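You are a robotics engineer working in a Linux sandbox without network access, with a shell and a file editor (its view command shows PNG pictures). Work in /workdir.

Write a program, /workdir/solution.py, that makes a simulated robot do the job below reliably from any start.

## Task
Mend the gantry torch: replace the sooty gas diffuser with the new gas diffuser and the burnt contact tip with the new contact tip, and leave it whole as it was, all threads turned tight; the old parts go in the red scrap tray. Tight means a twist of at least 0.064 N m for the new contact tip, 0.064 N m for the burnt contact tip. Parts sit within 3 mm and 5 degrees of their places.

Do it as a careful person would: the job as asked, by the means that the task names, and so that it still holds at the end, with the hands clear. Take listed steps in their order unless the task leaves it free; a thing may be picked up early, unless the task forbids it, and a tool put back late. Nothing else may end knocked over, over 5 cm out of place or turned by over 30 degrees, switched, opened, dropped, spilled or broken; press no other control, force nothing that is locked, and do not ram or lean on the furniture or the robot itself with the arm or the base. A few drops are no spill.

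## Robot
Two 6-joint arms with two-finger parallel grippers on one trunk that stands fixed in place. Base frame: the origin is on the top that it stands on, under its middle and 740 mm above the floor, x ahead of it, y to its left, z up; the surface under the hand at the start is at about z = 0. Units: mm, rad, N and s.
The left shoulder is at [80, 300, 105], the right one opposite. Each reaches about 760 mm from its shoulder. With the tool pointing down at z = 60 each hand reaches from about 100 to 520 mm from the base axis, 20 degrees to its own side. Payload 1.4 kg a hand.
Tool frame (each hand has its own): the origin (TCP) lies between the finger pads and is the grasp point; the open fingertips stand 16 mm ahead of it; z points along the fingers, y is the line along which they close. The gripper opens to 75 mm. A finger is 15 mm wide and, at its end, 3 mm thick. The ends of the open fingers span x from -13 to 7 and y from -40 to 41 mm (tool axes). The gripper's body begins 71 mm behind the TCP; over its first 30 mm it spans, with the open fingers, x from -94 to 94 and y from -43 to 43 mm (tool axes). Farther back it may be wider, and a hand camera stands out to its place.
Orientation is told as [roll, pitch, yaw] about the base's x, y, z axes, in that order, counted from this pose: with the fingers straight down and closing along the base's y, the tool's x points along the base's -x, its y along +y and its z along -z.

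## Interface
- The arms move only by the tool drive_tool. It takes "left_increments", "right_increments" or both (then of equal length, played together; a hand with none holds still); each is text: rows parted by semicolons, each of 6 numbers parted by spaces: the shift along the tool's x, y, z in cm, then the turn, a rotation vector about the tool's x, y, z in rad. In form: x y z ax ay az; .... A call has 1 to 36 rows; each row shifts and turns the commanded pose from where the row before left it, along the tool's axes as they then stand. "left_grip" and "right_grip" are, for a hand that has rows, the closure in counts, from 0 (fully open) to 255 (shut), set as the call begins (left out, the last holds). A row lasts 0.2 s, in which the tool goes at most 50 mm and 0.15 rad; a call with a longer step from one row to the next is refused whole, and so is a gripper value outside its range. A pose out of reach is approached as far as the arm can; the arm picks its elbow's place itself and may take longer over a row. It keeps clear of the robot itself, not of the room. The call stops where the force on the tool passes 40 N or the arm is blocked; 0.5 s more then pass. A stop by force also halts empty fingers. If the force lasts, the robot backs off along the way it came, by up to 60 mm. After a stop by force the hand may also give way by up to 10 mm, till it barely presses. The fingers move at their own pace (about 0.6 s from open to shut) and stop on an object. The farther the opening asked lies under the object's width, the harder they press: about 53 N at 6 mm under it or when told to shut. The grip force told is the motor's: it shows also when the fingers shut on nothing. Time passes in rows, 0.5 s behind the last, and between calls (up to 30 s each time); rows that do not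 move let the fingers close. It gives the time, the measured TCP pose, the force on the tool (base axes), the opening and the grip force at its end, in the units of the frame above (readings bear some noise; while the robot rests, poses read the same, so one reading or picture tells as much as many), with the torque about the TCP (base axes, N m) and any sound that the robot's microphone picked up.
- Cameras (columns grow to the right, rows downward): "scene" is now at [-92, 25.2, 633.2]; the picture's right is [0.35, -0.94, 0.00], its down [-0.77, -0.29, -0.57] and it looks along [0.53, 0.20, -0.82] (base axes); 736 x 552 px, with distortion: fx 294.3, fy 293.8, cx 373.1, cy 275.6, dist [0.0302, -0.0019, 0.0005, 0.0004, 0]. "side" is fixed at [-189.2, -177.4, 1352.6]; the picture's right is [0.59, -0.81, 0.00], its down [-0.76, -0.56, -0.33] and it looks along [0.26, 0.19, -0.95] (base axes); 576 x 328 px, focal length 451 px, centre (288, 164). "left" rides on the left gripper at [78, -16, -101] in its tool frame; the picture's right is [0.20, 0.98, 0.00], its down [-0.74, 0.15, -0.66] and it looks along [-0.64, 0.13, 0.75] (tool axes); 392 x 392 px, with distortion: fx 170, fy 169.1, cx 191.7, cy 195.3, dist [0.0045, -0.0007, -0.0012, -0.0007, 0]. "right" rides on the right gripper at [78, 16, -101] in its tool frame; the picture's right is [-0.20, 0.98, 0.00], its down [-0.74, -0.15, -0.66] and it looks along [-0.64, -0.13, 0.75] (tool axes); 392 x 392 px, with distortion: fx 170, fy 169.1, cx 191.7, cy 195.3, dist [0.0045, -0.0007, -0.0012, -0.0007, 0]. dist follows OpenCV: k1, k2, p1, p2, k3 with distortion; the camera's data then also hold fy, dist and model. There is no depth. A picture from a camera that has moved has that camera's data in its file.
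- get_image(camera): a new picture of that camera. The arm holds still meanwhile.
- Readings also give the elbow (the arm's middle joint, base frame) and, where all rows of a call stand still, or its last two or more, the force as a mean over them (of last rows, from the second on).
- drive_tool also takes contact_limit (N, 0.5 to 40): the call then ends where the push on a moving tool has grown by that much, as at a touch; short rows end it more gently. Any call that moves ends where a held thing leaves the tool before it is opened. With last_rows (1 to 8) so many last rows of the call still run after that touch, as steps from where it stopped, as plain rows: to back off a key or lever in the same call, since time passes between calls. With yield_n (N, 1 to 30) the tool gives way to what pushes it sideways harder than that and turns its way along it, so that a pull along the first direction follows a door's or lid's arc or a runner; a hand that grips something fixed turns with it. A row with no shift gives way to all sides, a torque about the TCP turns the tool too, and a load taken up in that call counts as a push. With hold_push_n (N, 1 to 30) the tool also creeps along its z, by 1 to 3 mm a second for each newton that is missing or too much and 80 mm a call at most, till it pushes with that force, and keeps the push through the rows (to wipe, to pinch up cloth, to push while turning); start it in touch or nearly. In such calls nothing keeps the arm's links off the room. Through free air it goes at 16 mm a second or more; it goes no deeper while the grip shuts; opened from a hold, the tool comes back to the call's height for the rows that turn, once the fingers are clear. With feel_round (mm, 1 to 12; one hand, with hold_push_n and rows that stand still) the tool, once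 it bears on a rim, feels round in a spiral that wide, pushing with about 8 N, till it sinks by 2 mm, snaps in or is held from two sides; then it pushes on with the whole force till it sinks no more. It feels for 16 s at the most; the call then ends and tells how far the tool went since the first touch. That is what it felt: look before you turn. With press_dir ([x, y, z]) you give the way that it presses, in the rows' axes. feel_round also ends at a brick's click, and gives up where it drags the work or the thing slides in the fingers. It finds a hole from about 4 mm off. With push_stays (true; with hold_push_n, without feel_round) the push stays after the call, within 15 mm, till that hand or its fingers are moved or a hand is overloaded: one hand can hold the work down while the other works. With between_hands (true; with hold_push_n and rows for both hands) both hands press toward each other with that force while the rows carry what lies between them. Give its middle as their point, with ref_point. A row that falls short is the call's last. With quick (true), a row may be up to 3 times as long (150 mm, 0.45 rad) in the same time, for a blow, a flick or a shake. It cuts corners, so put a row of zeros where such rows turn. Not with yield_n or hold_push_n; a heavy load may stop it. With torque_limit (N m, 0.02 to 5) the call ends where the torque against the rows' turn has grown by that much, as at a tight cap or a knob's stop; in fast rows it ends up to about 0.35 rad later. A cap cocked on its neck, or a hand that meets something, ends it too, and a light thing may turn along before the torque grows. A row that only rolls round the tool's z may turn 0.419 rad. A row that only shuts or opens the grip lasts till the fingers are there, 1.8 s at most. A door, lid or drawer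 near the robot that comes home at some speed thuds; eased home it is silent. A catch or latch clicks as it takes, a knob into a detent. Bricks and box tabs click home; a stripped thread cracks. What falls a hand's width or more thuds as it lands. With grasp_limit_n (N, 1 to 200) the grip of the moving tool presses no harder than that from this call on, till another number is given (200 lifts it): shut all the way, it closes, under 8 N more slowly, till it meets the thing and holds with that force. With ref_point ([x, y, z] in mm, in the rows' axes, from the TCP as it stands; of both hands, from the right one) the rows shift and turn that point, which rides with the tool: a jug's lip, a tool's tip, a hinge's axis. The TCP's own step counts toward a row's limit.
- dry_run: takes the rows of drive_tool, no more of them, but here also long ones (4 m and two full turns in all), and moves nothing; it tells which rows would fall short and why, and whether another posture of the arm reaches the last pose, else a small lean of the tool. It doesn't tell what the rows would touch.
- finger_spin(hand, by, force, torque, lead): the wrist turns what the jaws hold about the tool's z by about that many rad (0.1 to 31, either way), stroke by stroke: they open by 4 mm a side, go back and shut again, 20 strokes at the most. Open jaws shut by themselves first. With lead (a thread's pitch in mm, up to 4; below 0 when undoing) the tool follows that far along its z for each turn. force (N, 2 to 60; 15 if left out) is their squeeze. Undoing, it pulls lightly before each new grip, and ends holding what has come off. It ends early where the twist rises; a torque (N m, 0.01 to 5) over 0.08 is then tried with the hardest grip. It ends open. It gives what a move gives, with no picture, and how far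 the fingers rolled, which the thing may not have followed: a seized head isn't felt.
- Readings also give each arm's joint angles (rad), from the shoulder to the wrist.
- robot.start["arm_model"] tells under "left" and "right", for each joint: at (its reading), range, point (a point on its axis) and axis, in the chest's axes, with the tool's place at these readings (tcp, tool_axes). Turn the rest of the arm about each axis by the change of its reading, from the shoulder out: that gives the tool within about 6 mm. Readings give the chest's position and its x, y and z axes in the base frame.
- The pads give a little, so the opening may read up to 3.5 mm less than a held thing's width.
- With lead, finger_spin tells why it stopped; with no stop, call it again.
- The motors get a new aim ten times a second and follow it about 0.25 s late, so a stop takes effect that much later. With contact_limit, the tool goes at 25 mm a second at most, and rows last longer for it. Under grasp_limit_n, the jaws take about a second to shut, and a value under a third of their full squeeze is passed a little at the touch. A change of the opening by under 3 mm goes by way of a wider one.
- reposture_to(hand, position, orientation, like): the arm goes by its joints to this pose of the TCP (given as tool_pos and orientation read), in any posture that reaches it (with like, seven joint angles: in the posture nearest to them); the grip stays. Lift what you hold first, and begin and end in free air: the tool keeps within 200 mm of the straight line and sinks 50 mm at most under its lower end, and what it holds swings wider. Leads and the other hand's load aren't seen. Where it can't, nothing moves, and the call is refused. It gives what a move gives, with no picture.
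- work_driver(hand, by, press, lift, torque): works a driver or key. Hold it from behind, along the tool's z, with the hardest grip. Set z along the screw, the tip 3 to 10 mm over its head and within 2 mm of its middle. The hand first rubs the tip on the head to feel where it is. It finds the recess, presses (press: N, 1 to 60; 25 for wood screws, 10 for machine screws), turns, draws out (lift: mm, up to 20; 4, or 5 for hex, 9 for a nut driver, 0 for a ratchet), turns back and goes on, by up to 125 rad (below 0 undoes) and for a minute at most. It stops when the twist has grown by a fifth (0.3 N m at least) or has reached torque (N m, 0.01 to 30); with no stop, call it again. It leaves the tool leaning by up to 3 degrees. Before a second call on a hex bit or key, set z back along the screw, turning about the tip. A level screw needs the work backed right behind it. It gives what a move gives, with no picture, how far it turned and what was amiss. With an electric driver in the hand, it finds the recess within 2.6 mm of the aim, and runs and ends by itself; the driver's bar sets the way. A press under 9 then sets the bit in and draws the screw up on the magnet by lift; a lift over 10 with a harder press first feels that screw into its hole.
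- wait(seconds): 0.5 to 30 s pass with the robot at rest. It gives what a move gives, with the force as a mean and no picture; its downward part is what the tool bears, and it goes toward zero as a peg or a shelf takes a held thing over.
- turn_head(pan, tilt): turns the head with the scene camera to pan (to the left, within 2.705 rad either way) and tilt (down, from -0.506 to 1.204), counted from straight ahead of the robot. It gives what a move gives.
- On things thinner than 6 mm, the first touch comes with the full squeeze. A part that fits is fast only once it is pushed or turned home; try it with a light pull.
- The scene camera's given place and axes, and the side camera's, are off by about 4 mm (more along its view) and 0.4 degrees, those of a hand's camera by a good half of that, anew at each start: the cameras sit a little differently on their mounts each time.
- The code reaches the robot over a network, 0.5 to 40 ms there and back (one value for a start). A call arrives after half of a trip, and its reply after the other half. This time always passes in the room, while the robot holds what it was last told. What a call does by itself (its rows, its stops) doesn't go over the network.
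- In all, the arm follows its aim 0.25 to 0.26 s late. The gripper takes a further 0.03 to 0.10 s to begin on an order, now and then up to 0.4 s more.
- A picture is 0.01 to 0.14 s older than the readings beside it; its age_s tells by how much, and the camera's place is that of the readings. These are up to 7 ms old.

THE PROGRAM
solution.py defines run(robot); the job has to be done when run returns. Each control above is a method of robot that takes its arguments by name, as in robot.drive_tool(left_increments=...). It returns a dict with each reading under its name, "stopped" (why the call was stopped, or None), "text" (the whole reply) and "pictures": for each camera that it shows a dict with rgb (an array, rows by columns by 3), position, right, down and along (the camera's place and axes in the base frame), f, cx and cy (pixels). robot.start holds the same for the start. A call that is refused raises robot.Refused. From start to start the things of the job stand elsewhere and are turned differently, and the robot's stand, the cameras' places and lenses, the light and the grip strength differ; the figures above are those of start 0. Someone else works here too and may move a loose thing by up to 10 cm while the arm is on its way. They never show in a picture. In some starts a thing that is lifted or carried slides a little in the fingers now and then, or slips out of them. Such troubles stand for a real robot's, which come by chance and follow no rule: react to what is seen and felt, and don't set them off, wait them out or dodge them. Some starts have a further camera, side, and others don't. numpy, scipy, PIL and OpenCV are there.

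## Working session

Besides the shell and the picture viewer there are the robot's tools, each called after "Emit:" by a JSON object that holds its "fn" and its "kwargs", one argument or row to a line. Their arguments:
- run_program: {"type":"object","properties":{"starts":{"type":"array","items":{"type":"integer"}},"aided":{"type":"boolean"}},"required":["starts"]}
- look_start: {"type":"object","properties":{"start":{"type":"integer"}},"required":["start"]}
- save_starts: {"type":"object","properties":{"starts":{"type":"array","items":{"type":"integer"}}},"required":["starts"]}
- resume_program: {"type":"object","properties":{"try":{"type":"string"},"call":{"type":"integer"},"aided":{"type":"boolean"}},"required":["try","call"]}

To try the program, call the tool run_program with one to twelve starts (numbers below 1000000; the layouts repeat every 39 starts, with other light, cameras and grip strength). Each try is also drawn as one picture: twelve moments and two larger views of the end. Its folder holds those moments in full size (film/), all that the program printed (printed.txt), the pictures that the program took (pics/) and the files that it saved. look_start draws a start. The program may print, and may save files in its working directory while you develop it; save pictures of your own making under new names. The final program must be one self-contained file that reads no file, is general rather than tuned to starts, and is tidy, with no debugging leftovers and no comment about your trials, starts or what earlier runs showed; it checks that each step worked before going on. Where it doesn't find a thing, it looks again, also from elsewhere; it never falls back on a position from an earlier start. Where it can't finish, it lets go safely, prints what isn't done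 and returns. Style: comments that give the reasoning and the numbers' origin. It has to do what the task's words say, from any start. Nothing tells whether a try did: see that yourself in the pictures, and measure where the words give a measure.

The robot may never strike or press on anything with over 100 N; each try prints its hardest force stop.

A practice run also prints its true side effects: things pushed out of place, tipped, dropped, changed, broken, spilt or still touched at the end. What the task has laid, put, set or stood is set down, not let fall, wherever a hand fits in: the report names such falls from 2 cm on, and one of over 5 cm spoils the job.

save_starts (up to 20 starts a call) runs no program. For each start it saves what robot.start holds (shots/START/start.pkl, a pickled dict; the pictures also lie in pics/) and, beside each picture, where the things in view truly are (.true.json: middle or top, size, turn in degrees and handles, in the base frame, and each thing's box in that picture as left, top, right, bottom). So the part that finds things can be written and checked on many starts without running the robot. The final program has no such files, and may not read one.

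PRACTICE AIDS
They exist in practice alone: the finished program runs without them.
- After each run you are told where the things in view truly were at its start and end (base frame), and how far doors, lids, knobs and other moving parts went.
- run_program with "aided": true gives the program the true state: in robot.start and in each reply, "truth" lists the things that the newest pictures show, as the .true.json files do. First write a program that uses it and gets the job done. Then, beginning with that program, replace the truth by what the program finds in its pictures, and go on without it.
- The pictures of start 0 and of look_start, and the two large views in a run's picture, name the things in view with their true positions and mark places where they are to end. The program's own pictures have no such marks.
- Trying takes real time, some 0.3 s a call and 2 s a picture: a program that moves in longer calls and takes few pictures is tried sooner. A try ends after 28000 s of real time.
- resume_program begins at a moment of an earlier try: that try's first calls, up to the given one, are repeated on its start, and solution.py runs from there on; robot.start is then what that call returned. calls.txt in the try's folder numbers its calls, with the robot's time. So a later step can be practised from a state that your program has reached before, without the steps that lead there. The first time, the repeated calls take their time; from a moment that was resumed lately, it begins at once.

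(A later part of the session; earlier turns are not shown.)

```bash
cd /workdir/dev; cat k_cell.py
```

```text
from k_find import *
from collections import namedtuple
from itertools import product

# ---------------------------------------------------------------------------
# The work cell: what stands where, looking, and getting about
# ---------------------------------------------------------------------------

HEADINGS = np.radians(np.arange(-180, 180, 15))


class Cell:
    def __init__(self, robot):
        self.robot = robot
        self.arms = [Arm(robot, name) for name in ("right", "left")]
        # Sizes from the hand cameras' pictures and the jaws' opening. The tips are held on the
        # hexagon, the nozzle on its straight part, the diffuser clear of the seat below it.
        self.nozzle = Part("nozzle", copper, NOZZLE, 65, 52, 27.5, 10)
        self.old_tip = Part("burnt contact tip", soot, TIP, 94, 20, 11, 4)
        self.new_tip = Part("new contact tip", copper, TIP, 94, 20, 11, 4)
        self.old_diffuser = Part("sooty gas diffuser", soot, DIFFUSER, 79, 13, 20, 0)
        self.new_diffuser = WhiteRing("new gas diffuser", grey, DIFFUSER, 79, 13, 20, 0)
        self.tray = Tray("scrap tray", scarlet, (50, 65), 32)
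        self.rack = Box("tip rack", grey, (15, 45), 16)
        self.nozzle.blank = [circle(self.nozzle.length * UP, 11.5)[0]]  # its white mouth
        for part in self.nozzle, self.old_tip, self.old_diffuser:
            part.mounted, part.frame = True, part.home
        self.things = [self.tray, self.rack, self.new_tip, self.new_diffuser,
                       self.nozzle, self.old_tip, self.old_diffuser]
        self.base = self.head = self.overview = None
        self.fixtures, self.leaflet = [], []

    # -- what is where

    def placed(self, *without):
        return [thing for thing in self.things if thing.frame is not None and thing not in without]

    def solids(self, arm, *without):
        """Everything that stands on the bench, as far as it is known, and the arm at rest."""
        return (self.fixtures + self.leaflet + [solid for thing in self.placed(*without) for solid in thing.solids()]
                + [solid for other in self.arms if other is not arm for solid in arm_solids(other)])

    def room(self, arm, *without):
        """The bench ends some 240 mm outside a shoulder at the least, and a wall may follow;
        the hand goes farther out only for a thing that lies there."""
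        across = [carry(inverse(self.base), thing.centre)[1] for thing in self.placed()]
        sides = [Solid(self.base @ pose((0, side * (max(530, 170 + max(side * y for y in across)) + 100), 0)),
                       0, 900, (900, 100)) for side in (1, -1)]
        return Room(arm, [BENCH, PLATE] + sides + self.solids(arm, *without))

    def in_tray(self, part):
        return (isinstance(part, Part) and part.frame is not None and self.tray.frame is not None
                and self.tray.floor.spans(part.centre))

    def on_bench(self, place):
        x, y, _ = carry(inverse(self.base), place)
        return -60 < x < 600 and abs(y) < 600

    def shown(self, view, arm, *without):
        """The pixels that are not taken up by what is already known, or by the hand itself."""
        pieces = [solid.outline() for solid in self.solids(arm, *without)]
        if self.tray in self.placed(*without) and all(thing.tone is not soot for thing in without):
            pieces.append(carry(self.tray.frame, self.tray.pieces[0]))
        if arm:
            hand = arm.hand
            balls = hand_spheres(arm.name, arm.opening)[:-3]
            corners = np.vstack([np.eye(3), -np.eye(3)])
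            pieces += [carry(hand, ball[:3] + 1.3 * ball[3] * corners) for ball in balls]
            if arm.load and arm.load not in without:
                pieces += [carry(hand @ arm.held, piece) for piece in arm.load.pieces]
        return 1 - cv2.dilate(painted(view, pieces, np.zeros(2), view.rgb.shape[:2]), CROSS)

    def sees(self, view, thing, arm=None):
        """Looks for a loose thing in a view, and notes its place."""
        reach = 330 if arm else 1000  # farther off, a tip is under five pixels wide
        if isinstance(thing, Part):
            thing.floors = [PLATE, *[tray.floor for tray in self.placed() if tray is self.tray], BENCH]
        before, riders = thing.frame, [part for part in self.things if thing is self.tray and self.in_tray(part)]
        found = thing.find(view, self.shown(view, arm, thing, *riders),
                           lambda place: self.on_bench(place) and norm(place - view.eye) < reach)
        for part in riders:
            part.frame = pose((thing.frame - before)[:3, 3]) @ part.frame
        return found

    def share_seen(self, view, part, frame):
        """How much of a part's outline, were it at `frame`, has the part's colour."""
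        cover = painted(view, [carry(frame, piece) for piece in part.pieces], np.zeros(2), view.rgb.shape[:2])
        cover = cv2.erode(cover, CROSS)
        return (part.tone(*tones(view)) * cover).sum() / (cover.sum() + 1e-9)

    # -- the head camera

    def head_picture(self):
        picture = self.robot.get_image(camera="scene")["pictures"]["scene"]
        return View(picture, given_pose(picture))

    def set_up(self):
        """Clears the head camera's view and ties the world frame to the torch."""
        for arm in self.arms:
            # A hand may begin close by the leaflet, so it first draws straight back and up.
            arm.take(arm.reply)
            arm.move(arm.shoulder @ hand_at((220, 0, 85), 0, 0.3))
            arm.get_in_step()
            arm.follow(np.linspace(arm.link, PARKED[arm.name], 6)[1:])
        for pan in 0, 0.4, -0.4:
            self.robot.turn_head(pan=pan, tilt=1.0)
            view = self.head_picture()
            torch = find_torch(view)
            if torch is not None:
                break
        else:
            raise Trouble("the torch is not to be seen")
        self.head = inverse(torch)
        self.base = inverse(pose(torch[:3, 3] * FLAT, turn(UP * turn_of(torch[:3, :3])[2])))
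        self.fixtures = TORCH + robot_solids(self.base)
        for arm in self.arms:
            arm.shoulder = self.base @ arm.shoulder_in_base
        view.frame = self.head @ view.frame
        self.survey(view)

    def survey(self, view=None):
        """Finds the leaflet and all loose things afresh. What is not seen is taken to have stayed."""
        if view is None:
            self.park()
            view = self.head_picture()
            view.frame = self.head @ view.frame
        self.overview = view
        self.leaflet = find_leaflet(view, self.on_bench) or self.leaflet
        loose = [thing for thing in self.things if not thing.mounted
                 and all(thing is not arm.load for arm in self.arms)]
        return [thing for thing in loose if self.sees(view, thing)]

    def free_spots(self, arm, part):
        """Bare places on the bench, best first: apart from other things, handy to arm and torch."""
        spots = carry(self.base, np.mgrid[50:430:25, -400:401:25, :1].reshape(3, -1).T)
        redness, coolness, _ = tones(self.overview)
        pixels = self.overview.project(spots[:, None] + np.vstack([circle((0, 0, 0), r)[0] for r in (10, 22, 34)]))
        bare = map_coordinates(1.0 * ((abs(redness) < 0.12) & (abs(coolness) < 0.2)), pixels.T[::-1], order=0).min(0)
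        room = Room(arm, [PLATE] + self.solids(arm, part))
        others = [thing.centre for thing in self.placed(part) if isinstance(thing, Part) and not thing.mounted]
        scored = []
        for spot in spots[bare > 0]:
            gap = room.gaps(np.array([[*spot + 10 * UP, 0]])).min()
            apart = min([norm(spot - centre) for centre in others] + [150])
            if gap > 40:
                scored.append((0.35 * norm(spot) + 0.4 * abs(norm((spot - arm.shoulder[:3, 3]) * FLAT) - 330)
                               - 1.5 * min(gap, 70) - apart, spot))
        return [spot for _, spot in sorted(scored, key=lambda entry: entry[0])]

    # -- getting about

    def spheres(self, arm):
        spheres = hand_spheres(arm.name, arm.opening)
        return np.vstack([spheres, arm.load.spheres(arm.held)]) if arm.load else spheres

    def travel(self, arm, hand, *then, margin=0.0):
        """Takes the hand to a pose if there is a way, also on to the poses `then`."""
        path = self.room(arm).route(arm.angles_for(hand), self.spheres(arm), margin)
        if path is None or not arm.allows([*path, *(arm.angles_for(stop) for stop in (hand, *then))]):
            return False
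        arm.follow(path)
        return True

    def park(self):
        for arm in self.arms:
            if not is_parked(arm):
                path = self.room(arm).route(PARKED[arm.name], self.spheres(arm))
                if path is None:
                    raise Trouble(f"the {arm.name} arm has no way back")
                arm.follow(path)

    def vantage(self, arm, target, height, used=(), margin=0.0):
        """Takes the hand to where its camera has the target well clear of the fingers, from a
        heading far from the `used` ones. False if it can't."""
        room, spheres, options = self.room(arm), self.spheres(arm), []
        # The picture is free from -0.15 to 0.65 rad off the fingers' direction.
        for lean, slant, drop in product((0.32, 0.45, 0.6), (0.3, 0.17, 0.05), (0, 35)):
            eye = (hand_at((height - drop) * UP, 0, lean) @ arm.mount)[:3, 3]
            back = eye[0] + eye[2] * np.tan(lean + slant)
            for heading in HEADINGS:
                hand = hand_at(target + (height - drop) * UP - back * turn(UP * heading)[:, 0], heading, lean)
                novelty = min([abs(wrapped(heading - other)) for other in used] + [1.0])
                options.append((room.cost(hand, spheres, margin) + 8 * (lean - slant) + drop / 12 - 12 * novelty, hand))
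        options = sorted((o for o in options if np.isfinite(o[0])), key=lambda option: option[0])
        return any(self.travel(arm, hand, margin=margin) for _, hand in options[:12])

    # -- the hand cameras

    def look(self, arm):
        """A picture from the hand. Whatever it shows of the plate corrects the arm's errors."""
        view = arm.picture()
        self.sight_torch(arm, view)
        return view

    def sight_torch(self, arm, view):
        slopes = arm.camera_slopes()
        doubt = slopes @ arm.doubt @ slopes.T
        start = np.zeros(6) if arm.sighted else rough_torch(view, doubt)
        if start is None:
            return False
        top = max([101] + [part.seat + part.length for part in self.things if part.mounted])
        into_hand = inverse(arm.hand)

        def edges(torch, reach):
            return plate_edges(view, torch, reach, lambda points: in_torch(points, top)
                               | in_hand(carry(into_hand @ torch, points), arm.opening))

        near = np.trace(doubt[:3, :3]) < 2.5**2
        step, covariance, agreeing = match(view, edges, np.eye(4), doubt,
                                           (4, 3, 2.5) if near else (8, 6, 4, 3, 2.5), start)
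        # A whole view of the plate gives some 150 edges; a first fit must have most of them.
        if agreeing < (40 if arm.sighted else 90):
            return False
        view.frame = inverse(nudge(step)) @ view.frame
        arm.learn(view.frame, covariance)
        arm.sighted = True
        return True

    def calibrate(self, arm):
        """The readings are off by degrees and centimetres. Views of the plate from three
        headings measure that; until the first is fitted, the hand keeps 45 mm from everything."""
        self.park()
        used, views, fingers = [], 0, False
        for _ in range(7):
            height, margin = ((150 + 25 * (views == 1), 10) if arm.sighted else (215, 45))
            if not self.vantage(arm, 55 * LEFTWARD, height, used, margin):
                break
            used.append(heading_of(arm.hand))
            view = arm.picture()
            fingers = fingers or arm.find_fingers(view)
            views += self.sight_torch(arm, view)
            if fingers and views >= 3:
                arm.calibrated = True
                return
        raise Trouble(f"the {arm.name} hand's camera gets no good view of the plate")

    def search(self, thing, maybe_mounted=False):
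        """Finds a loose thing: with the head camera, else with the hands' cameras, first
        round the torch, which hides what stands behind it, then all over the bench."""
        if thing in self.survey():
            return
        grid = carry(self.base, [(x, y, 0) for y in (-150, 150, -380, 380) for x in (330, 130)])
        for target, count in [(np.zeros(3), 2), *((place, 1) for place in grid)]:
            for arm in sorted(self.arms, key=lambda arm: norm(arm.shoulder[:3, 3] - target))[:count]:
                used = []
                while len(used) < count and not arm.load and self.vantage(arm, target, 175, used, 5):
                    used.append(heading_of(arm.hand))
                    view = self.look(arm)
                    if maybe_mounted and count > 1 and self.share_seen(view, thing, raised(thing.home, 3)) > 0.6:
                        thing.mounted, thing.frame = True, raised(thing.home, thing.play)
                    if thing.mounted or self.sees(view, thing, arm):
                        return self.park()
                self.park()
        raise Trouble(f"the {thing.name} is not to be found")
```

```bash
cd /workdir/dev; cat k_job.py
```

```text
from k_cell import *

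# ---------------------------------------------------------------------------
# Handling the parts
# ---------------------------------------------------------------------------

# Where a part's axis crosses the pads (tool frame). A lying tip is too thin for the deep grip.
DEEP_GRIP, SHALLOW_GRIP = np.array([-1.0, 0, 8]), np.array([1.0, 0, 12.5])
# The fingers' angle to the part's axis, best first. A lean of 0.28 keeps the wrist off its
# limit. A lying part is held slantwise, so that the hand is still above it once it is upright.
UPRIGHT_LEANS = (0.28, 0.42, 0.15, 0.56, 0.7, 0.85, 1.0)
RAISING_LEANS = (1.05, 1.2, 1.35)
LYING_LEANS = (-1.3, 1.85, -1.1, 2.0, 2.15, 1.35, 2.3)
GRIP_FORCE = 30  # N; the nozzle's O-rings take 12 N to pull

Way = namedtuple("Way", "cost spin hand hover")
Plan = namedtuple("Plan", "cost arm held opening way arc", defaults=[()])


class Replan(Trouble):
    """A closer look has shown a thing to lie otherwise; its new place is known."""


def about_axis(angle):
    return pose(rotation=turn(UP * angle))


def held_at(part, lean):
    """A part's pose in the tool frame."""
    point = DEEP_GRIP if part.standing or part.width > 15 else SHALLOW_GRIP
    return inverse(hand_at(part.grip * UP, 0, lean) @ pose(-point))


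class Handler(Cell):
    def ways(self, room, part, frame, held, opening, twist=0.0):
        """The ways to hold a part at `frame`, spun about its axis, each with a hover pose to
        come from; cheapest first. With `twist`, the hand must be free to turn that much more."""
        shut = hand_spheres(room.arm.name, part.width)
        both = np.vstack([shut, hand_spheres(room.arm.name, opening)])
        on_torch = frame[2, 3] > 50
        # Where the part already lies, it can't be in the way of anything.
        counts = [not on_torch and (frame is not part.frame or room.gaps(sphere[None]).min() > 0)
                  for sphere in part.spheres(frame)]
        spheres = np.vstack([both, part.spheres(held)[counts]])
        ways = []
        for spin in HEADINGS:
            hand = frame @ about_axis(spin) @ inverse(held)
            if abs(hand[2, 1]) > 0.12:  # the jaws stay level
                continue
            cost = room.cost(hand, spheres)
            if twist and np.isfinite(cost):
                cost += 0.3 * room.cost(about_axis(twist) @ hand, spheres)
            if not np.isfinite(cost):
                continue
            if on_torch:  # straight up, till the part and the open fingers are clear of the rest
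                exits = [(0.0, UP * (97 if part is self.nozzle else 48))]
            else:  # straight up, or back along the fingers and up
                exits = [(back + (75 - length) / 5, length * unit(UP - back * hand[:3, 2]))
                         for back in (0, 0.5, 1.7) for length in (75, 50)]
            best = np.inf, None
            for extra, away in exits:
                if extra < best[0]:
                    extra += np.mean([room.cost(pose(share * away) @ hand, spheres) for share in (0.25, 0.55, 1)])
                    best = min(best, (extra, away), key=lambda entry: entry[0])
            if best[1] is not None:
                ways.append(Way(cost + best[0], spin, hand, pose(best[1]) @ hand))
        return sorted(ways, key=lambda way: way.cost)

    def plans(self, part, leans, goals, twist=0.0):
        """The ways to take a part so that it can be brought to one of goals(arm), cheapest first."""
        plans, rooms = [], [self.room(arm, part) for arm in self.arms]
        for rank, lean in enumerate(leans):
            held = held_at(part, lean)
            for room in rooms:
                for opening, narrow in (part.width + 18, 0), (part.width + 9, 6):
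                    picks = self.ways(room, part, part.frame, held, opening)
                    if picks:
                        break
                places = picks and next(filter(None, (self.ways(room, part, goal, held, part.width + 10, twist)
                                                      for goal in goals(room.arm))), None)
                for pick in picks if places else ():
                    # The nozzle is to keep its turn, so it wants the same spin at both ends.
                    place = min(way.cost + 15 * (part is self.nozzle and way.spin != pick.spin) for way in places)
                    plans.append(Plan(pick.cost + place + narrow + 4 * rank, room.arm, held, opening, pick))
            if rank and len(plans) > 3:
                break
        return sorted(plans, key=lambda plan: plan.cost)

    def approach(self, part, plans):
        """Brings an open hand to the hover pose of the first plan that the robot allows."""
        for plan in plans[:15]:
            if any(arm is not plan.arm and not is_parked(arm) for arm in self.arms):
                self.park()
            if abs(plan.arm.opening - plan.opening) > 2:
                plan.arm.jaws(plan.opening)
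            if self.travel(plan.arm, plan.way.hover, plan.way.hand, *plan.arc):
                return plan
        raise Trouble(f"no hand gets at the {part.name}")

    def shut_on(self, arm, part, force=GRIP_FORCE):
        arm.jaws(0, force)
        self.check_grip(arm, part)

    def check_grip(self, arm, part):
        if not arm.holds(part):
            raise Trouble(f"the {part.name} is not in the fingers")

    def lift(self, arm, part, hover, stride=12.0):
        """Takes a gripped part away; from here on it counts as the arm's load."""
        held = inverse(arm.hand) @ part.frame
        # The pads have centred it and set it parallel to themselves.
        axis = unit(held[:3, 2] * [1, 0, 1])
        arm.held = pose(carry(held, part.grip * UP) * [1, 0, 1] - part.grip * axis,
                        np.c_[np.cross(LEFTWARD, axis), LEFTWARD, axis])
        arm.load, part.frame, part.mounted = part, None, False
        self.taken_from = heading_of(arm.hand)
        arm.move(hover, stride=stride, free=False)
        self.check_grip(arm, part)

    def measure_load(self, arm, view):
        """Fits the held part's place between the pads, where it may have slid. One picture tells
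        its tilt only to some 0.05 rad, so a change of tilt is believed from 0.09 rad on."""
        before = arm.hand @ arm.held
        frame, agreeing = arm.load.fit_outline(view, arm, before, (2.0, 0.4, 3.0, 0.005, 0.1))
        if norm(frame[:3, 2] - before[:3, 2]) < 0.09:
            frame, agreeing = arm.load.fit_outline(view, arm, before, (1.2, 0.4, 2.5, 0.005, 0.005))
        self.fitted = step_of(inverse(before) @ frame), agreeing
        if agreeing > 15:
            arm.held = inverse(arm.hand) @ frame

    def pick_up(self, part, plans):
        """Takes a loose part. It is looked for again from the hover pose and from just above it,
        since only there the arm's errors cancel, and since someone may have moved it."""
        plan = self.approach(part, plans)
        arm, planned = plan.arm, part.frame
        away = plan.way.hover[:3, 3] - plan.way.hand[:3, 3]
        near = np.clip((part.length - part.grip + 16 if part.standing else 30) / away[2], 0.35, 0.8)
        for share in near, 0:
            if not self.sees(self.look(arm), part, arm):
                part.refuted.append(part.centre)
                part.frame = None
                raise Trouble(f"the {part.name} is no longer there")
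            change = part.frame @ inverse(planned)
            if norm(carry(change, carry(planned, part.middle)) - carry(planned, part.middle)) > 20 or \
                    norm(turn_of(change[:3, :3])) > 0.4:
                raise Replan(f"the {part.name} lies otherwise than it seemed")
            hand = change @ plan.way.hand
            arm.move(pose(share * away) @ hand, stride=10.0)
        arm.settle(hand, 0.8, carry(plan.held, part.grip * UP), height=1.0)
        self.shut_on(arm, part)
        self.lift(arm, part, pose(away) @ arm.hand)
        return arm

    def take_off(self, part, plans):
        """Pulls the nozzle or a diffuser off the torch."""
        plan = self.approach(part, plans)
        arm, way = plan.arm, plan.way
        self.look(arm)
        self.grip_on_torch(arm, part, way.hand, plan.held)
        self.lift(arm, part, way.hover)
        if arm.hand[2, 3] < way.hover[2, 3] - 8:
            raise Trouble(f"the {part.name} does not come off")
        return arm

    def grip_on_torch(self, arm, part, hand, held, force=GRIP_FORCE):
        arm.move(hand, stride=10.0)
        arm.settle(hand, 0.7, carry(held, part.grip * UP))
        try:
            self.shut_on(arm, part, force)
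        except Trouble:
            part.mounted, part.frame = False, None
            raise

    def bring(self, arm, goals, twist=0.0, count=1):
        """Carries the load to hover over one of the goal frames; gives the frame, the way and a view."""
        part, room = arm.load, self.room(arm)
        goals = iter(goals)
        while True:
            batch = [goal for _, goal in zip(range(count), goals)]
            if not batch:
                raise Trouble(f"the {part.name} can't be brought to its place")
            options = [(way.cost + 15 * (part is self.nozzle and abs(wrapped(way.spin - self.taken_from)) > 0.15), goal, way)
                       for goal in batch for way in self.ways(room, part, goal, arm.held, part.width + 10, twist)]
            for _, goal, way in sorted(options, key=lambda option: option[0])[:8]:
                if self.travel(arm, way.hover, way.hand):
                    self.check_grip(arm, part)
                    view = self.look(arm)
                    self.measure_load(arm, view)
                    return goal, way, view

    def let_go(self, arm, part, away):
        """Lets the joints' push fall off, opens and withdraws."""
        arm.follow([arm.link], free=False)
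        arm.jaws(part.width + 13)
        arm.load = None
        arm.move(pose(away) @ arm.hand, stride=12.0)

    def set_down(self, arm, goal, way):
        """Lowers the load onto a level. The aim lies 3 mm deeper, for the arm's errors; the
        soft joints make a light touch of it."""
        part = arm.load
        hand = goal @ about_axis(way.spin) @ inverse(arm.held)
        arm.move(raised(hand, 12), stride=12.0)
        arm.move(raised(hand, -3), stride=4.0, free=False)
        self.check_grip(arm, part)
        part.frame, part.votes = pose((arm.hand @ arm.held)[:3, 3] * FLAT + goal[2, 3] * UP, goal[:3, :3]), 0
        self.let_go(arm, part, way.hover[:3, 3] - way.hand[:3, 3])

    def spots_for(self, arm, part, postures, count=6):
        for spot in self.free_spots(arm, part)[:3 * count:3]:
            for posture in postures:
                yield pose(spot - carry(posture, part.middle) * FLAT) @ posture

    def put_aside(self, arm):
        part = arm.load
        self.set_down(arm, *self.bring(arm, self.spots_for(arm, part, part.postures[:1] + part.postures[1::3]))[:2])

    def stages(self, arm, part, leans, goals, twist):
        """Frames on open bench from which a part can go straight to its goal, best first."""
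        now, scored = part.frame, []
        for frame in self.spots_for(arm, part, part.postures[:1] if part.standing else part.postures[1::3], 2):
            part.frame = frame
            scored += [(plan.cost, frame) for plan in self.plans(part, leans[:3], goals, twist)[:1]]
        part.frame = now
        return [frame for _, frame in sorted(scored, key=lambda entry: entry[0])]

    def fetch(self, part, goals, upright=True, twist=0.0):
        """Gets a loose part into a hand that can bring it to one of goals(arm). Where no grip
        suits both places, the part is first laid out on open bench."""
        for _ in range(5):
            self.park()
            level = UPRIGHT_LEANS if part.standing else LYING_LEANS
            leans = RAISING_LEANS if upright and not part.standing else level
            try:
                plans = self.plans(part, leans, goals, twist)
                if plans:
                    return self.pick_up(part, plans)
                stages = {arm: self.stages(arm, part, leans, goals, twist) for arm in self.arms}
                arm = self.pick_up(part, self.plans(part, level, stages.get))
                self.set_down(arm, *self.bring(arm, stages[arm])[:2])
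            except Replan:
                self.rise()
        raise Trouble(f"no good grip on the {part.name} is found")

    def rise(self):
        """Takes any hand that is down among things straight up."""
        for arm in self.arms:
            if not (is_parked(arm) and arm.in_step):
                hand = arm.hand
                over_torch = norm(hand[:2, 3]) < 40
                top = (222 if arm.load is self.nozzle else 175) if over_torch else 95
                for height in np.arange(top - hand[2, 3], 5, -15):
                    if in_range(arm.angles_for(raised(hand, height))):
                        arm.move(raised(hand, height), stride=12.0, free=False)
                        break
                if not arm.in_step:
                    arm.get_in_step()
```

```bash
cd /workdir/dev; cat k_steps.py
```

```text
from k_job import *

# ---------------------------------------------------------------------------
# The job
# ---------------------------------------------------------------------------

HOLDER_TOP = 101.0
PITCH = 1.0  # mm; a right-hand thread of four turns
FIRST_TWIST = -np.radians(45)
# Places to try for an opening, in steps along and across the hand's heading. The camera
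# measures a held part well across its line of sight, less well along it.
HOPS = [(0, 0), (0, 0), (1, 0), (-1, 0), (0, 0), (2, 0), (-2, 0), (0, 1), (0, -1),
        (1, 1), (-1, -1), (1, -1), (-1, 1), (3, 0), (-3, 0)]
HOP = 1.7  # mm; the chamfers catch a tip or diffuser from about 1.4 mm off
# Squeezed with 22 N, the hexagon slips round in the pads near 0.3 N m, which spares the
# thread. The twist is read to about 0.03 N m, so one that reads 0.17 N m over the joints'
# friction is well above the 0.064 N m that are asked.
TIGHTENING_FORCE, TIGHT_TWIST = 22, 0.17


class Job(Handler):
    # -- threads

    def turning_plans(self, part, way_round, goals=None):
        """Plans whose arc turns the tip by two flats, or by one where there is no room for that."""
        plans, opening = [], part.width + 17
        for rank, lean in enumerate((0.28, 0.42, 0.18)):
            held = held_at(part, lean)
            for arm in self.arms:
                room = self.room(arm, part)
                ways = {way.spin: way for way in self.ways(room, part, part.frame, held, opening)}
                stranded = goals and not any(self.ways(room, part, goal, held, opening) for goal in goals(arm))
                for first, steps in np.ndindex(len(HEADINGS), 9):
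                    arc = [ways.get(HEADINGS[(first + way_round * i) % len(HEADINGS)]) for i in range(steps + 1)]
                    if steps in (4, 8) and all(arc):
                        cost = np.mean([way.cost for way in arc]) + 3 * rank + 25 * (steps == 4) + 60 * bool(stranded)
                        plans.append(Plan(cost, arm, held, opening, arc[0], [way.hand for way in arc]))
        return sorted(plans, key=lambda plan: plan.cost)

    def holds_fast(self, arm):
        """A light pull: a thread keeps the hand within a millimetre, else it rises by 4 to 8."""
        arm.follow([arm.link], free=False)
        before = arm.hand
        arm.move(raised(before, 8), stride=4.0, free=False)
        self.rose = arm.hand[2, 3] - before[2, 3]
        return self.rose < 2.8

    def swing_back(self, plan, arc):
        plan.arm.jaws(plan.opening)
        plan.arm.move(*arc[::-1], stride=35.0)

    def unscrew(self, part, goals):
        """Turns the tip out stroke by stroke, and ends holding it."""
        plan = self.approach(part, self.turning_plans(part, 1, goals))
        arm, planned = plan.arm, part.frame[2, 3]
        gain = PITCH * (len(plan.arc) - 1) / len(HEADINGS)
        for stroke in range(int(8 * PITCH / gain)):
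            arc = [raised(hand, part.frame[2, 3] - planned) for hand in plan.arc]
            if stroke % 4 == 0:
                self.look(arm)
            self.grip_on_torch(arm, part, arc[0], plan.held)
            arm.move(*[raised(hand, gain) for hand in arc[1:]], stride=35.0, free=False)
            part.frame = raised(part.frame, min(gain, part.seat + part.play - part.frame[2, 3]))
            if part.frame[2, 3] > part.seat + 2.5:
                held = inverse(arm.hand) @ part.frame
                if not self.holds_fast(arm):
                    part.frame = arm.hand @ held
                    self.lift(arm, part, raised(arc[-1], 45))
                    return arm
            arm.follow([arm.link], free=False)
            self.swing_back(plan, arc[:-1])
        raise Trouble(f"the {part.name} does not come out")

    def tighten(self, part):
        """Turns the tip in until two strokes in a row meet the twist of its seat."""
        plan = self.approach(part, self.turning_plans(part, -1))
        arm, planned, felt = plan.arm, part.frame[2, 3], 0
        gain = PITCH * (len(plan.arc) - 1) / len(HEADINGS)

        def twist_at(hand):
            arm.move(hand, stride=35.0, free=False)
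            return arm.reply[arm.name + "_ft_torque"][2]

        self.look(arm)
        arm.move(plan.arc[0], stride=10.0)
        friction = max(np.mean([twist_at(hand) for hand in plan.arc[1:]]), 0.03)  # with open jaws
        self.friction = friction
        self.swing_back(plan, plan.arc[:-1])
        for stroke in range(int(8 * PITCH / gain)):
            arc = [raised(hand, part.frame[2, 3] - planned) for hand in plan.arc]
            if stroke % 4 == 3:
                self.look(arm)
            overdue = stroke * gain > part.play + 1  # then the pads may be slipping early
            self.grip_on_torch(arm, part, arc[0], plan.held, TIGHTENING_FORCE * (1.6 if overdue else 1))
            self.twists = []
            if part.frame[2, 3] > part.seat + 1.2:
                step = len(arc) - 1
                arm.move(*[raised(hand, -1.5) for hand in arc[1:]], stride=35.0, free=False)
            else:  # the twist shows for some 20 degrees before the hexagon slips; it is read every 15
                for step in range(1, len(arc)):
                    twist = twist_at(raised(arc[step], -1.5)) - friction
                    self.twists.append(round(twist, 2))
                    if twist > TIGHT_TWIST:
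                        break
                felt = felt + 1 if twist > TIGHT_TWIST else 0
            part.frame = raised(part.frame, max(-gain, part.seat - part.frame[2, 3]))
            if felt == 2:
                arm.jaws(plan.opening)
                arm.move(raised(arm.hand, 45), stride=12.0)
                return arm
            self.swing_back(plan, arc[:step])
        raise Trouble(f"the {part.name} does not get tight")

    # -- putting parts on

    def foot_height(self, arm):
        return (arm.hand @ arm.held)[2, 3]

    def tries(self, arm, entry, depth, hop, twist=0.0):
        """Brings the load over the torch and lowers it at one place after another, aiming
        `depth` below the height `entry` at which it may catch. Yields each time, with the
        hand's pose for its foot at height 0."""
        part = arm.load
        _, way, _ = self.bring(arm, [part.home], twist)
        clear = max(entry, *(other.seat + other.length for other in self.things if other.mounted), HOLDER_TOP) + 5
        for count, offset in enumerate(HOPS):
            hand = about_axis(way.spin) @ pose((*hop * np.array(offset), 0)) @ inverse(arm.held)
            if count == 0:
                arm.move(raised(hand, clear), stride=10.0)
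                self.look(arm)
            for height in sorted({clear if count == 0 else 0, entry + 4} - {0}, reverse=True):
                arm.settle(raised(hand, height), 0.5, arm.held[:3, 3], height=1.2)
            arm.move(raised(hand, entry - depth), stride=3.0, free=False)
            self.check_grip(arm, part)
            stopped_at = self.foot_height(arm)
            yield hand
            if count < 2 and abs(stopped_at - entry) < 4:
                # It stood on the rim, whose height is known. That tells where it sits along the
                # camera's line of sight (doubt 2 mm; the height is felt to 0.5 mm).
                sight = unit(carry(arm.held, part.middle) - arm.mount[:3, 3])
                rise = sight @ hand[2, :3]
                arm.held = pose(sight * (entry - stopped_at) * rise / (rise**2 + (0.5 / 2) ** 2)) @ arm.held
            arm.move(raised(arm.hand, entry + 5 - self.foot_height(arm)), stride=4.0, free=False)
        raise Trouble(f"the {part.name} does not go on")

    def leave_mounted(self, arm):
        part = arm.load
        part.mounted, part.frame = True, raised(part.home, part.play)
        self.let_go(arm, part, 55 * UP)

    def slide_on(self, arm, entry, hop):
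        """Slides the diffuser or the nozzle down the torch until it rests."""
        part = arm.load
        rest = part.seat + part.play
        for hand in self.tries(arm, entry, 8, hop):
            if self.foot_height(arm) < entry - 3.5:
                arm.move(raised(hand, rest - 3), stride=4.0, free=False)
                if self.foot_height(arm) < rest + 5:
                    return self.leave_mounted(arm)

    def start_thread(self, arm):
        """Sets the tip into the holder and turns it, until a pull shows that the thread has it."""
        for hand in self.tries(arm, HOLDER_TOP, 7, HOP, FIRST_TWIST):
            arm.move(*[about_axis(FIRST_TWIST * i / 3) @ raised(hand, HOLDER_TOP - 7) for i in (1, 2, 3)], free=False)
            if self.holds_fast(arm):
                return self.leave_mounted(arm)

    def press_home(self, part):
        """Takes a fresh, centred grip and presses the nozzle over its O-rings. The joints give,
        so the aim goes ever deeper, till the nozzle has gone down."""
        plan = self.approach(part, self.plans(part, (0.15, 0.28, 0.42), lambda arm: [part.home]))
        arm, hand = plan.arm, plan.way.hand
        self.look(arm)
        self.grip_on_torch(arm, part, hand, plan.held, 40)
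        start = arm.hand[2, 3]
        for depth in range(12, 45, 5):
            arm.move(raised(hand, -depth), stride=4.0, free=False)
            if "snap" in arm.reply["text"] or start - arm.hand[2, 3] > part.frame[2, 3] - part.seat - 1:
                break
        self.let_go(arm, part, 55 * UP)
        return arm

    # -- the steps; each takes up from wherever an earlier go at it ended

    def locate(self, part):
        """Brings the knowledge of the bench up to date, and finds the part if it is lost."""
        if part.frame is None:
            self.search(part, self.lost_over_torch)
        else:
            self.survey()

    def check_on_torch(self, arm, part, expected):
        share = self.share_seen(self.look(arm), part, part.frame if expected else part.home)
        self.share = share
        if (share > 0.5) != expected:
            part.mounted, part.frame = False, None
            raise Trouble(f"the {part.name} is {'not' if expected else 'still'} on the torch")

    def take_nozzle_off(self):
        part = self.nozzle
        self.locate(part)
        if part.mounted:
            plans = self.plans(part, UPRIGHT_LEANS[:4], lambda arm: self.spots_for(arm, part, [pose()]))
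            self.put_aside(self.take_off(part, plans))
            self.search(part)

    def tray_spots(self, part, postures):
        return [self.tray.frame @ pose((x, y, Tray.FLOOR) - carry(posture, part.middle) * FLAT) @ posture
                for y in (-30, 30, 0) for x in (0,) for posture in postures]

    def scrap(self, part):
        self.locate(part)
        if self.tray.frame is None:
            self.search(self.tray)
        if self.in_tray(part):
            return
        postures = part.postures[:1] if part.standing else part.postures[1::6]

        def goals(arm):
            return self.tray_spots(part, postures)

        if not part.mounted:
            arm = self.fetch(part, goals, upright=False)
        elif part is self.old_tip:
            arm = self.unscrew(part, goals)
        else:
            arm = self.take_off(part, self.plans(part, UPRIGHT_LEANS[:4], goals))
        for _ in range(4):
            goal, way, view = self.bring(arm, goals(arm), count=len(goals(arm)))
            expected = self.tray.frame
            if not self.sees(view, self.tray, arm):
                self.search(self.tray)
            elif norm((self.tray.frame - expected)[:3, 3]) < 8:
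                break
        else:
            raise Trouble("the scrap tray is not where it seemed")
        self.set_down(arm, goal, way)
        self.check_scrapped(arm, part)

    def check_scrapped(self, arm, part):
        view = self.look(arm)
        floor = painted(view, [Solid(pose(part.frame[:3, 3]), 0, 10, radius=40).outline()], np.zeros(2), view.rgb.shape[:2])
        size = painted(view, [carry(part.frame, piece) for piece in part.pieces], np.zeros(2), view.rgb.shape[:2]).sum()
        self.share = (soot(*tones(view)) * floor * self.shown(view, arm, part)).sum() / size
        if self.share < 0.2:
            part.frame = None
            raise Trouble(f"the {part.name} is not seen in the tray")

    def fit_diffuser(self):
        part = self.new_diffuser
        self.locate(part)
        if not part.mounted:
            arm = self.fetch(part, lambda arm: [part.home])
            self.slide_on(arm, HOLDER_TOP, HOP)
            self.check_on_torch(arm, part, True)

    def fit_tip(self):
        part = self.new_tip
        self.locate(part)
        if not part.mounted:
            self.start_thread(self.fetch(part, lambda arm: [part.home], twist=FIRST_TWIST))
            self.park()
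        self.check_on_torch(self.tighten(part), part, True)

    def fit_nozzle(self):
        part = self.nozzle
        self.locate(part)
        if not part.mounted:
            self.slide_on(self.fetch(part, lambda arm: [part.home]), self.new_diffuser.seat + 20, 1.5 * HOP)
            self.park()
        arm = self.press_home(part)
        frame, agreeing = part.fit_outline(self.look(arm), arm, raised(part.home, 3), (0.5, 0.5, 6, 0.01, 0.01))
        self.fitted = step_of(inverse(part.home) @ frame), agreeing
        part.frame = raised(part.home, max(frame[2, 3] - part.seat, 0))
        if agreeing < 30:
            self.check_on_torch(arm, part, True)
        if part.frame[2, 3] > part.seat + 2.5:
            raise Trouble("the nozzle is not home")

    def recover(self):
        """After trouble: whatever is still held is set down, and the arms are parked."""
        if self.base is None:
            return
        reply = self.robot.wait(seconds=1.5)  # jaws that have lost their part are shut by then
        for arm in self.arms:
            arm.take(reply)
            near_torch = norm(arm.hand[:2, 3]) < 40
            if not is_parked(arm):
                self.lost_over_torch = near_torch
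            if arm.load and not arm.holds(arm.load):
                arm.load = None
            if not arm.load and arm.opening < 40 and (near_torch or arm.hand[2, 3] < 60):
                arm.jaws(arm.opening + 14)
        self.rise()
        for arm in self.arms:
            if arm.load:
                self.put_aside(arm)
        self.park()

    def prepare(self):
        if self.base is None:
            self.set_up()
        for arm in self.arms:
            if not arm.calibrated:
                self.calibrate(arm)
        for thing in self.tray, self.new_tip, self.new_diffuser:
            if thing.frame is None:
                self.search(thing)

    def attempt(self, name, step):
        for count in range(6):
            try:
                if count:
                    self.recover()
                step()
                return True
            except (Trouble, self.robot.Refused) as trouble:
                print(f"Trouble in the step '{name}': {trouble}")
        return False

    def run(self):
        self.lost_over_torch = False
        steps = [("find the torch, the tray and the new parts", self.prepare),
                 ("take the nozzle off", self.take_nozzle_off),
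                 ("put the burnt contact tip in the scrap tray", lambda: self.scrap(self.old_tip)),
                 ("put the sooty gas diffuser in the scrap tray", lambda: self.scrap(self.old_diffuser)),
                 ("fit the new gas diffuser", self.fit_diffuser),
                 ("screw the new contact tip in tight", self.fit_tip),
                 ("put the nozzle back on", self.fit_nozzle),
                 ("take the hands clear", self.park)]
        for index, (name, step) in enumerate(steps):
            if not self.attempt(name, step):
                self.attempt("let go safely", self.recover)
                print("Not done:", "; ".join(name for name, _ in steps[index:]))
                return
        print("The torch is mended.")
```

```bash
cd /workdir/dev; cat wrap.py; cat lg; cat v.py; cat t7.py; cat ed.py; cat cam.py
```

```text
# development only: logs what the job does, records the hand pictures with believed poses
import os
os.environ['OMP_NUM_THREADS']='1'
from k_steps import *
import k_arm,k_cell,k_job,k_steps,pickle,time,traceback
np.set_printoptions(precision=1,suppress=True,linewidth=200)
cv2.setNumThreads(1)
LOG=None;REC=[];J=[None];TRUTH={};NCALL=[0];NOW=[0.]
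NAMES={'nozzle':'long copper nozzle','scrap tray':'red scrap tray'}
def log(*a):
    print('%4d %4.0f'%(NCALL[0],NOW[0]),*a,file=LOG,flush=True)
class Spy:
    def __init__(s,r):s._r=r;s.start=r.start;s.Refused=r.Refused
    def __getattr__(s,n):
        f=getattr(s._r,n)
        def g(**k):
            try:r=f(**k)
            except s.Refused as e:log('REFUSED',n,e);raise
            finally:NCALL[0]+=1
            if 'time' in r:NOW[0]=r['time']
            if n=='get_image' and r.get('truth'):
                TRUTH.clear();TRUTH.update({t['name']:t for t in r['truth'] if 'centre' in t})
            h=[l for l in r.get('text','').split('\n') if 'heard' in l]
            if h or r.get('stopped'):log('   !!',n,h,r.get('stopped'))
            if n=='dry_run' and 'fall short' in r['text']:log('   dry:',r['text'][:150].replace('\n',' '))
            return r
        return g
def where(a):
    h=a.hand;return '%s %s h%d l%.2f o%.1f'%(a.name[0],h[:3,3],np.degrees(heading_of(h)),np.arccos(-h[2,2]),a.opening)
def tw(name):
    t=TRUTH.get(NAMES.get(name,name));j=J[0]
    if not t or j.base is None:return None
    N=getattr(j,'N',None)
    return np.array(t['centre'])-N if N is not None else carry(j.base,t['centre'])
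def hook(cls,name,after=None,before=None):
    f=getattr(cls,name)
    def g(self,*a,**k):
        if before:log(name,before(self,*a,**k))
        r=f(self,*a,**k)
        if after:
            m=after(self,r,*a,**k)
            if m is not None:log(name,m)
        return r
    setattr(cls,name,g)
def rec(j,arm,view,tag):
    REC.append(dict(tag=tag,n=NCALL[0],h=arm and arm.name,rgb=view.rgb.astype(np.uint8),focal=view.focal,centre=view.centre,dist=view.dist,frame=view.frame.copy(),
      hand=arm and arm.hand,opening=arm and arm.opening,link=arm and arm.link.copy(),load=arm and arm.load and arm.load.name,held=arm and arm.held,
      things={t.name:t.frame for t in j.things},truth={k:(tw(k),v['yaw'],v['tilt']) for k,v in TRUTH.items()}))
def st(j,r,arm,view):
    rec(j,arm,view,'look');S=arm.camera_slopes();d=np.sqrt(np.trace((S@arm.doubt@S.T)[:3,:3]))
    m='#%d %s %s sd%.1f'%(len(REC)-1,r,where(arm),d)
    if arm.load and tw(arm.load.name) is not None:m+=' load err %s'%(carry(arm.hand@arm.held,arm.load.middle)-tw(arm.load.name))
    return m
hook(Cell,'sight_torch',st)
def se(j,r,view,thing,arm=None):
    t=tw(thing.name)
    if not r:return '%s NO (true %s)'%(thing.name,t)
    return '%s %s %s fit%.2f err %s'%(thing.name,thing.centre,'up' if thing.frame[2,2]>.7 else 'lying%d'%np.degrees(np.arctan2(thing.frame[1,2],thing.frame[0,2])),thing.fit,t is not None and thing.centre-t)
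hook(Cell,'sees',se)
hook(Cell,'survey',lambda j,r,*a:rec(j,None,j.overview,'survey') or '#%d'%(len(REC)-1))
hook(Cell,'search',before=lambda j,t,*a:t.name)
hook(Handler,'approach',lambda j,r,p,pl:'%s cost%d op%d arc%d %s'%(p.name,r.cost,r.opening,len(r.arc),where(r.arm)))
hook(Handler,'shut_on',lambda j,r,a,p,*k:where(a)+' F%s'%np.array(a.reply[a.name+'_ft_force']))
hook(Handler,'lift',lambda j,r,a,p,*k,**kw:where(a))
def ml(j,r,a,v):
    t=tw(a.load.name);return '%s %d -> err %s'%(j.fitted[0]*[1,1,1,57,57,57],j.fitted[1],t is not None and carry(a.hand@a.held,a.load.middle)-t)
hook(Handler,'measure_load',ml)
hook(Handler,'bring',lambda j,r,a,*k,**kw:'%s goal %s'%(where(a),r[0][:3,3]))
hook(Handler,'let_go',before=lambda j,a,p,away:where(a)+' foot %s F%s'%((a.hand@a.held)[:3,3] if a.load else '',np.array(a.reply[a.name+'_ft_force'])))
hook(Job,'holds_fast',lambda j,r,a:'%s rose %.1f %s'%(r,j.rose,where(a)))
hook(Job,'swing_back',before=lambda j,p,arc:where(p.arm)+' tw %s'%getattr(j,'twists',''))
hook(Job,'foot_height',lambda j,r,a:'%s F%s'%((a.hand@a.held)[:3,3],np.array(a.reply[a.name+'_ft_force'])))
hook(Job,'check_on_torch',lambda j,r,*a:'%.2f'%j.share)
hook(Job,'check_scrapped',lambda j,r,*a:'%.2f'%j.share)
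hook(Job,'tighten',lambda j,r,*a:'%s friction %.2f'%(j.twists,j.friction))
hook(Job,'fit_nozzle',lambda j,r,*a:'%s %d'%(j.fitted[0]*[1,1,1,57,57,57],j.fitted[1]))
for n in 'prepare take_nozzle_off fit_diffuser fit_tip fit_nozzle recover'.split():hook(Job,n,before=lambda j:'========')
hook(Job,'scrap',before=lambda j,p:'======== '+p.name)
_init=Trouble.__init__
def ti(s,*a):_init(s,*a);log('TROUBLE',*a)
Trouble.__init__=ti
def run(robot):
    global LOG
    LOG=open('log.txt','w');t0=time.process_time()
    j=J[0]=Job(Spy(robot))
    for t in robot.start.get('truth') or []:
        if t['name']=='long copper nozzle':j.N=np.array(t['centre'])*FLAT
    try:j.run()
    except Exception:traceback.print_exc(file=LOG);print('CRASH',traceback.format_exc()[-600:])
    finally:
        pickle.dump(REC,open('rec.pkl','wb'));print('calls',NCALL[0],'pics',len(REC),'time',NOW[0],'cpu %d'%(time.process_time()-t0))
#!/bin/bash
# lg run start [from-pattern] [max lines]
f=$(printf "/workdir/runs/%03d_start%s/log.txt" $1 $2)
awk -v p="${3:-prepare}" '$0~p{f=1} f' $f | grep -v "sees scrap\|sees tip rack\|sees burnt.*fit\|sees sooty.*fit\|swing_back.*tw $\|tw \[\]" | sed 's/np.float64//g;s/  */ /g' | cut -c1-170 | head -${4:-60}
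# v.py run idx[:box] ...   draws recorded views with the believed things
from k_steps import *
from show import draw,load,out,unrec,around
import sys,glob
def runs(n):
    n,s=n.split('_');return f'{int(n):03d}_start{s}'
PROF={'nozzle':NOZZLE,'burnt contact tip':TIP,'new contact tip':TIP,'sooty gas diffuser':DIFFUSER,'new gas diffuser':DIFFUSER}
if __name__=='__main__':
  T=[]
  for a in sys.argv[1:]:
    if a[0]=='r':L=load(runs(a[1:]));continue
    i,*z=a.split(':');l=L[int(i)];v=unrec(l);S=[]
    F=dict(l['things'])
    if l['load']:F[l['load']]=l['hand']@l['held']
    for n,f in F.items():
        if f is not None and n in PROF:
            try:S.append(v.project(silhouette(PROF[n],carry(inverse(f),v.eye),5)[0],f))
            except Exception:pass
    if z:
        q=z[0].split(',');w=int(q[-1]);p=np.array(q[:3],float) if len(q)>1 else carry(l['hand'],(0,0,10))
        T.append(cv2.resize(draw(v,S,max(1,480//w),around(v,p,w),.8,a),(480,480)))
    else:T.append(cv2.resize(draw(v,S,2,None,.8,a),(480,480)))
  out(T,min(len(T),3))
# offline planning on all layouts, from the true places
from k_steps import *
from cam import start,truth
import sys,time
np.set_printoptions(precision=1,suppress=True,linewidth=170)
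def make(s):
    class R:start=start(s)
    t=truth(s);j=Job(R);N=np.array(t['long copper nozzle']['centre'])*FLAT;j.base=pose(-N);j.fixtures=TORCH+robot_solids(j.base)
    for a in j.arms:a.shoulder=j.base@a.shoulder_in_base;a.link=PARKED[a.name].copy();a.errors*=0
    L=t['leaflet'];r=turn(UP*np.radians(L['yaw']+90));f=pose(np.array(L['centre'])*FLAT-N-96.5*r[:,0],r@turn(LEFTWARD*.35))
    j.leaflet=[Solid(f@pose(80*AHEAD),-10,288,(80,210),6)];j.tray.frame=pose((-10,300,0));j.rack.frame=pose((30,-220,0))
    for p,n in((j.new_tip,'new contact tip'),(j.new_diffuser,'new gas diffuser')):
        c=np.array(t[n]['centre'])-N
        if t[n]['tilt']:
            d={1:-10,4:214,8:-7}[s];p.frame=spun(p.postures[1],np.zeros(3),np.radians(d));p.frame[:2,3]+=(c-p.centre)[:2]
        else:p.frame=pose(c*FLAT+UP*(8 if c[2]>25 else 0))
    v=View(R.start['pictures']['scene'],j.base@given_pose(R.start['pictures']['scene']));v.rgb[:]=(170,132,98);j.overview=v
    return j
def d(pl):
    if not pl:return 'NONE'
    p=pl[0];ax=p.held[:3,2];return '%s%d/%.2f/%d%s'%(p.arm.name[0],np.degrees(p.way.spin),np.arctan2(-ax[0],-ax[2]),p.cost,'x%d'%len(p.arc) if len(p.arc) else '')
if __name__=='__main__':
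  for s in map(int,sys.argv[1:]):
    t0=time.time();j=make(s);o=[]
    p=j.nozzle;pl=j.plans(p,UPRIGHT_LEANS[:4],lambda a:j.spots_for(a,p,[pose()]));o.append(d(pl));p.frame=next(j.spots_for(pl[0].arm,p,[pose()]));p.mounted=False;o.append(p.frame[:2,3].astype(int))
    p=j.old_tip;o.append(d(j.turning_plans(p,1,lambda a:j.tray_spots(p,[pose()]))));p.frame=None;p.mounted=False
    p=j.old_diffuser;o.append(d(j.plans(p,UPRIGHT_LEANS[:4],lambda a:j.tray_spots(p,[pose()]))));p.frame=None;p.mounted=False
    for p,tw in((j.new_diffuser,0),(j.new_tip,FIRST_TWIST),(j.nozzle,0)):
        g=lambda a:[p.home];le=UPRIGHT_LEANS if p.standing else RAISING_LEANS;pl=j.plans(p,le,g,tw);o.append('|'+d(pl))
        if not pl:
            st={a:j.stages(a,p,le,g,tw) for a in j.arms};o.append('stage '+d(j.plans(p,UPRIGHT_LEANS if p.standing else LYING_LEANS,st.get)))
        p.frame=raised(p.home,p.play);p.mounted=True
        if p is j.new_tip:o.append(d(j.turning_plans(p,-1)))
    o.append(d(j.plans(p,(.15,.28,.42),lambda a:[p.home])))
    print(s,*o,'%ds'%(time.time()-t0),flush=True)
def rep(f,*pairs):
    s=open('/workdir/dev/'+f).read()
    for a,b in zip(pairs[::2],pairs[1::2]):
        assert s.count(a)==1,(f,s.count(a),a)
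        s=s.replace(a,b)
    open('/workdir/dev/'+f,'w').write(s)
from base import *
import cv2,json,glob
def camR(c):
    M=np.array([c['right'],c['down'],c['along']],float).T
    u,_,v=np.linalg.svd(M);return u@v
def proj(c,P,pos=None,R=None):
    pos=c['position'] if pos is None else pos;R=camR(c) if R is None else R
    d=(np.asarray(P,float)-pos)@R;x=d[...,0]/d[...,2];y=d[...,1]/d[...,2]
    k1,k2,p1,p2,k3=c.get('dist',np.zeros(5));r=x*x+y*y;g=1+k1*r+k2*r*r+k3*r**3
    return np.stack([c['cx']+c['f']*(x*g+2*p1*x*y+p2*(r+2*x*x)),c['cy']+c.get('fy',c['f'])*(y*g+p1*(r+2*y*y)+2*p2*x*y)],-1)
def start(s): return pickle.load(open(f'/workdir/shots/{s}/start.pkl','rb'))
def truth(s):
    th={}
    for f in glob.glob(f'/workdir/shots/{s}/pics/*.true.json'):
        for t in json.load(open(f))['things']: th[t['name']]=t
    return th
```

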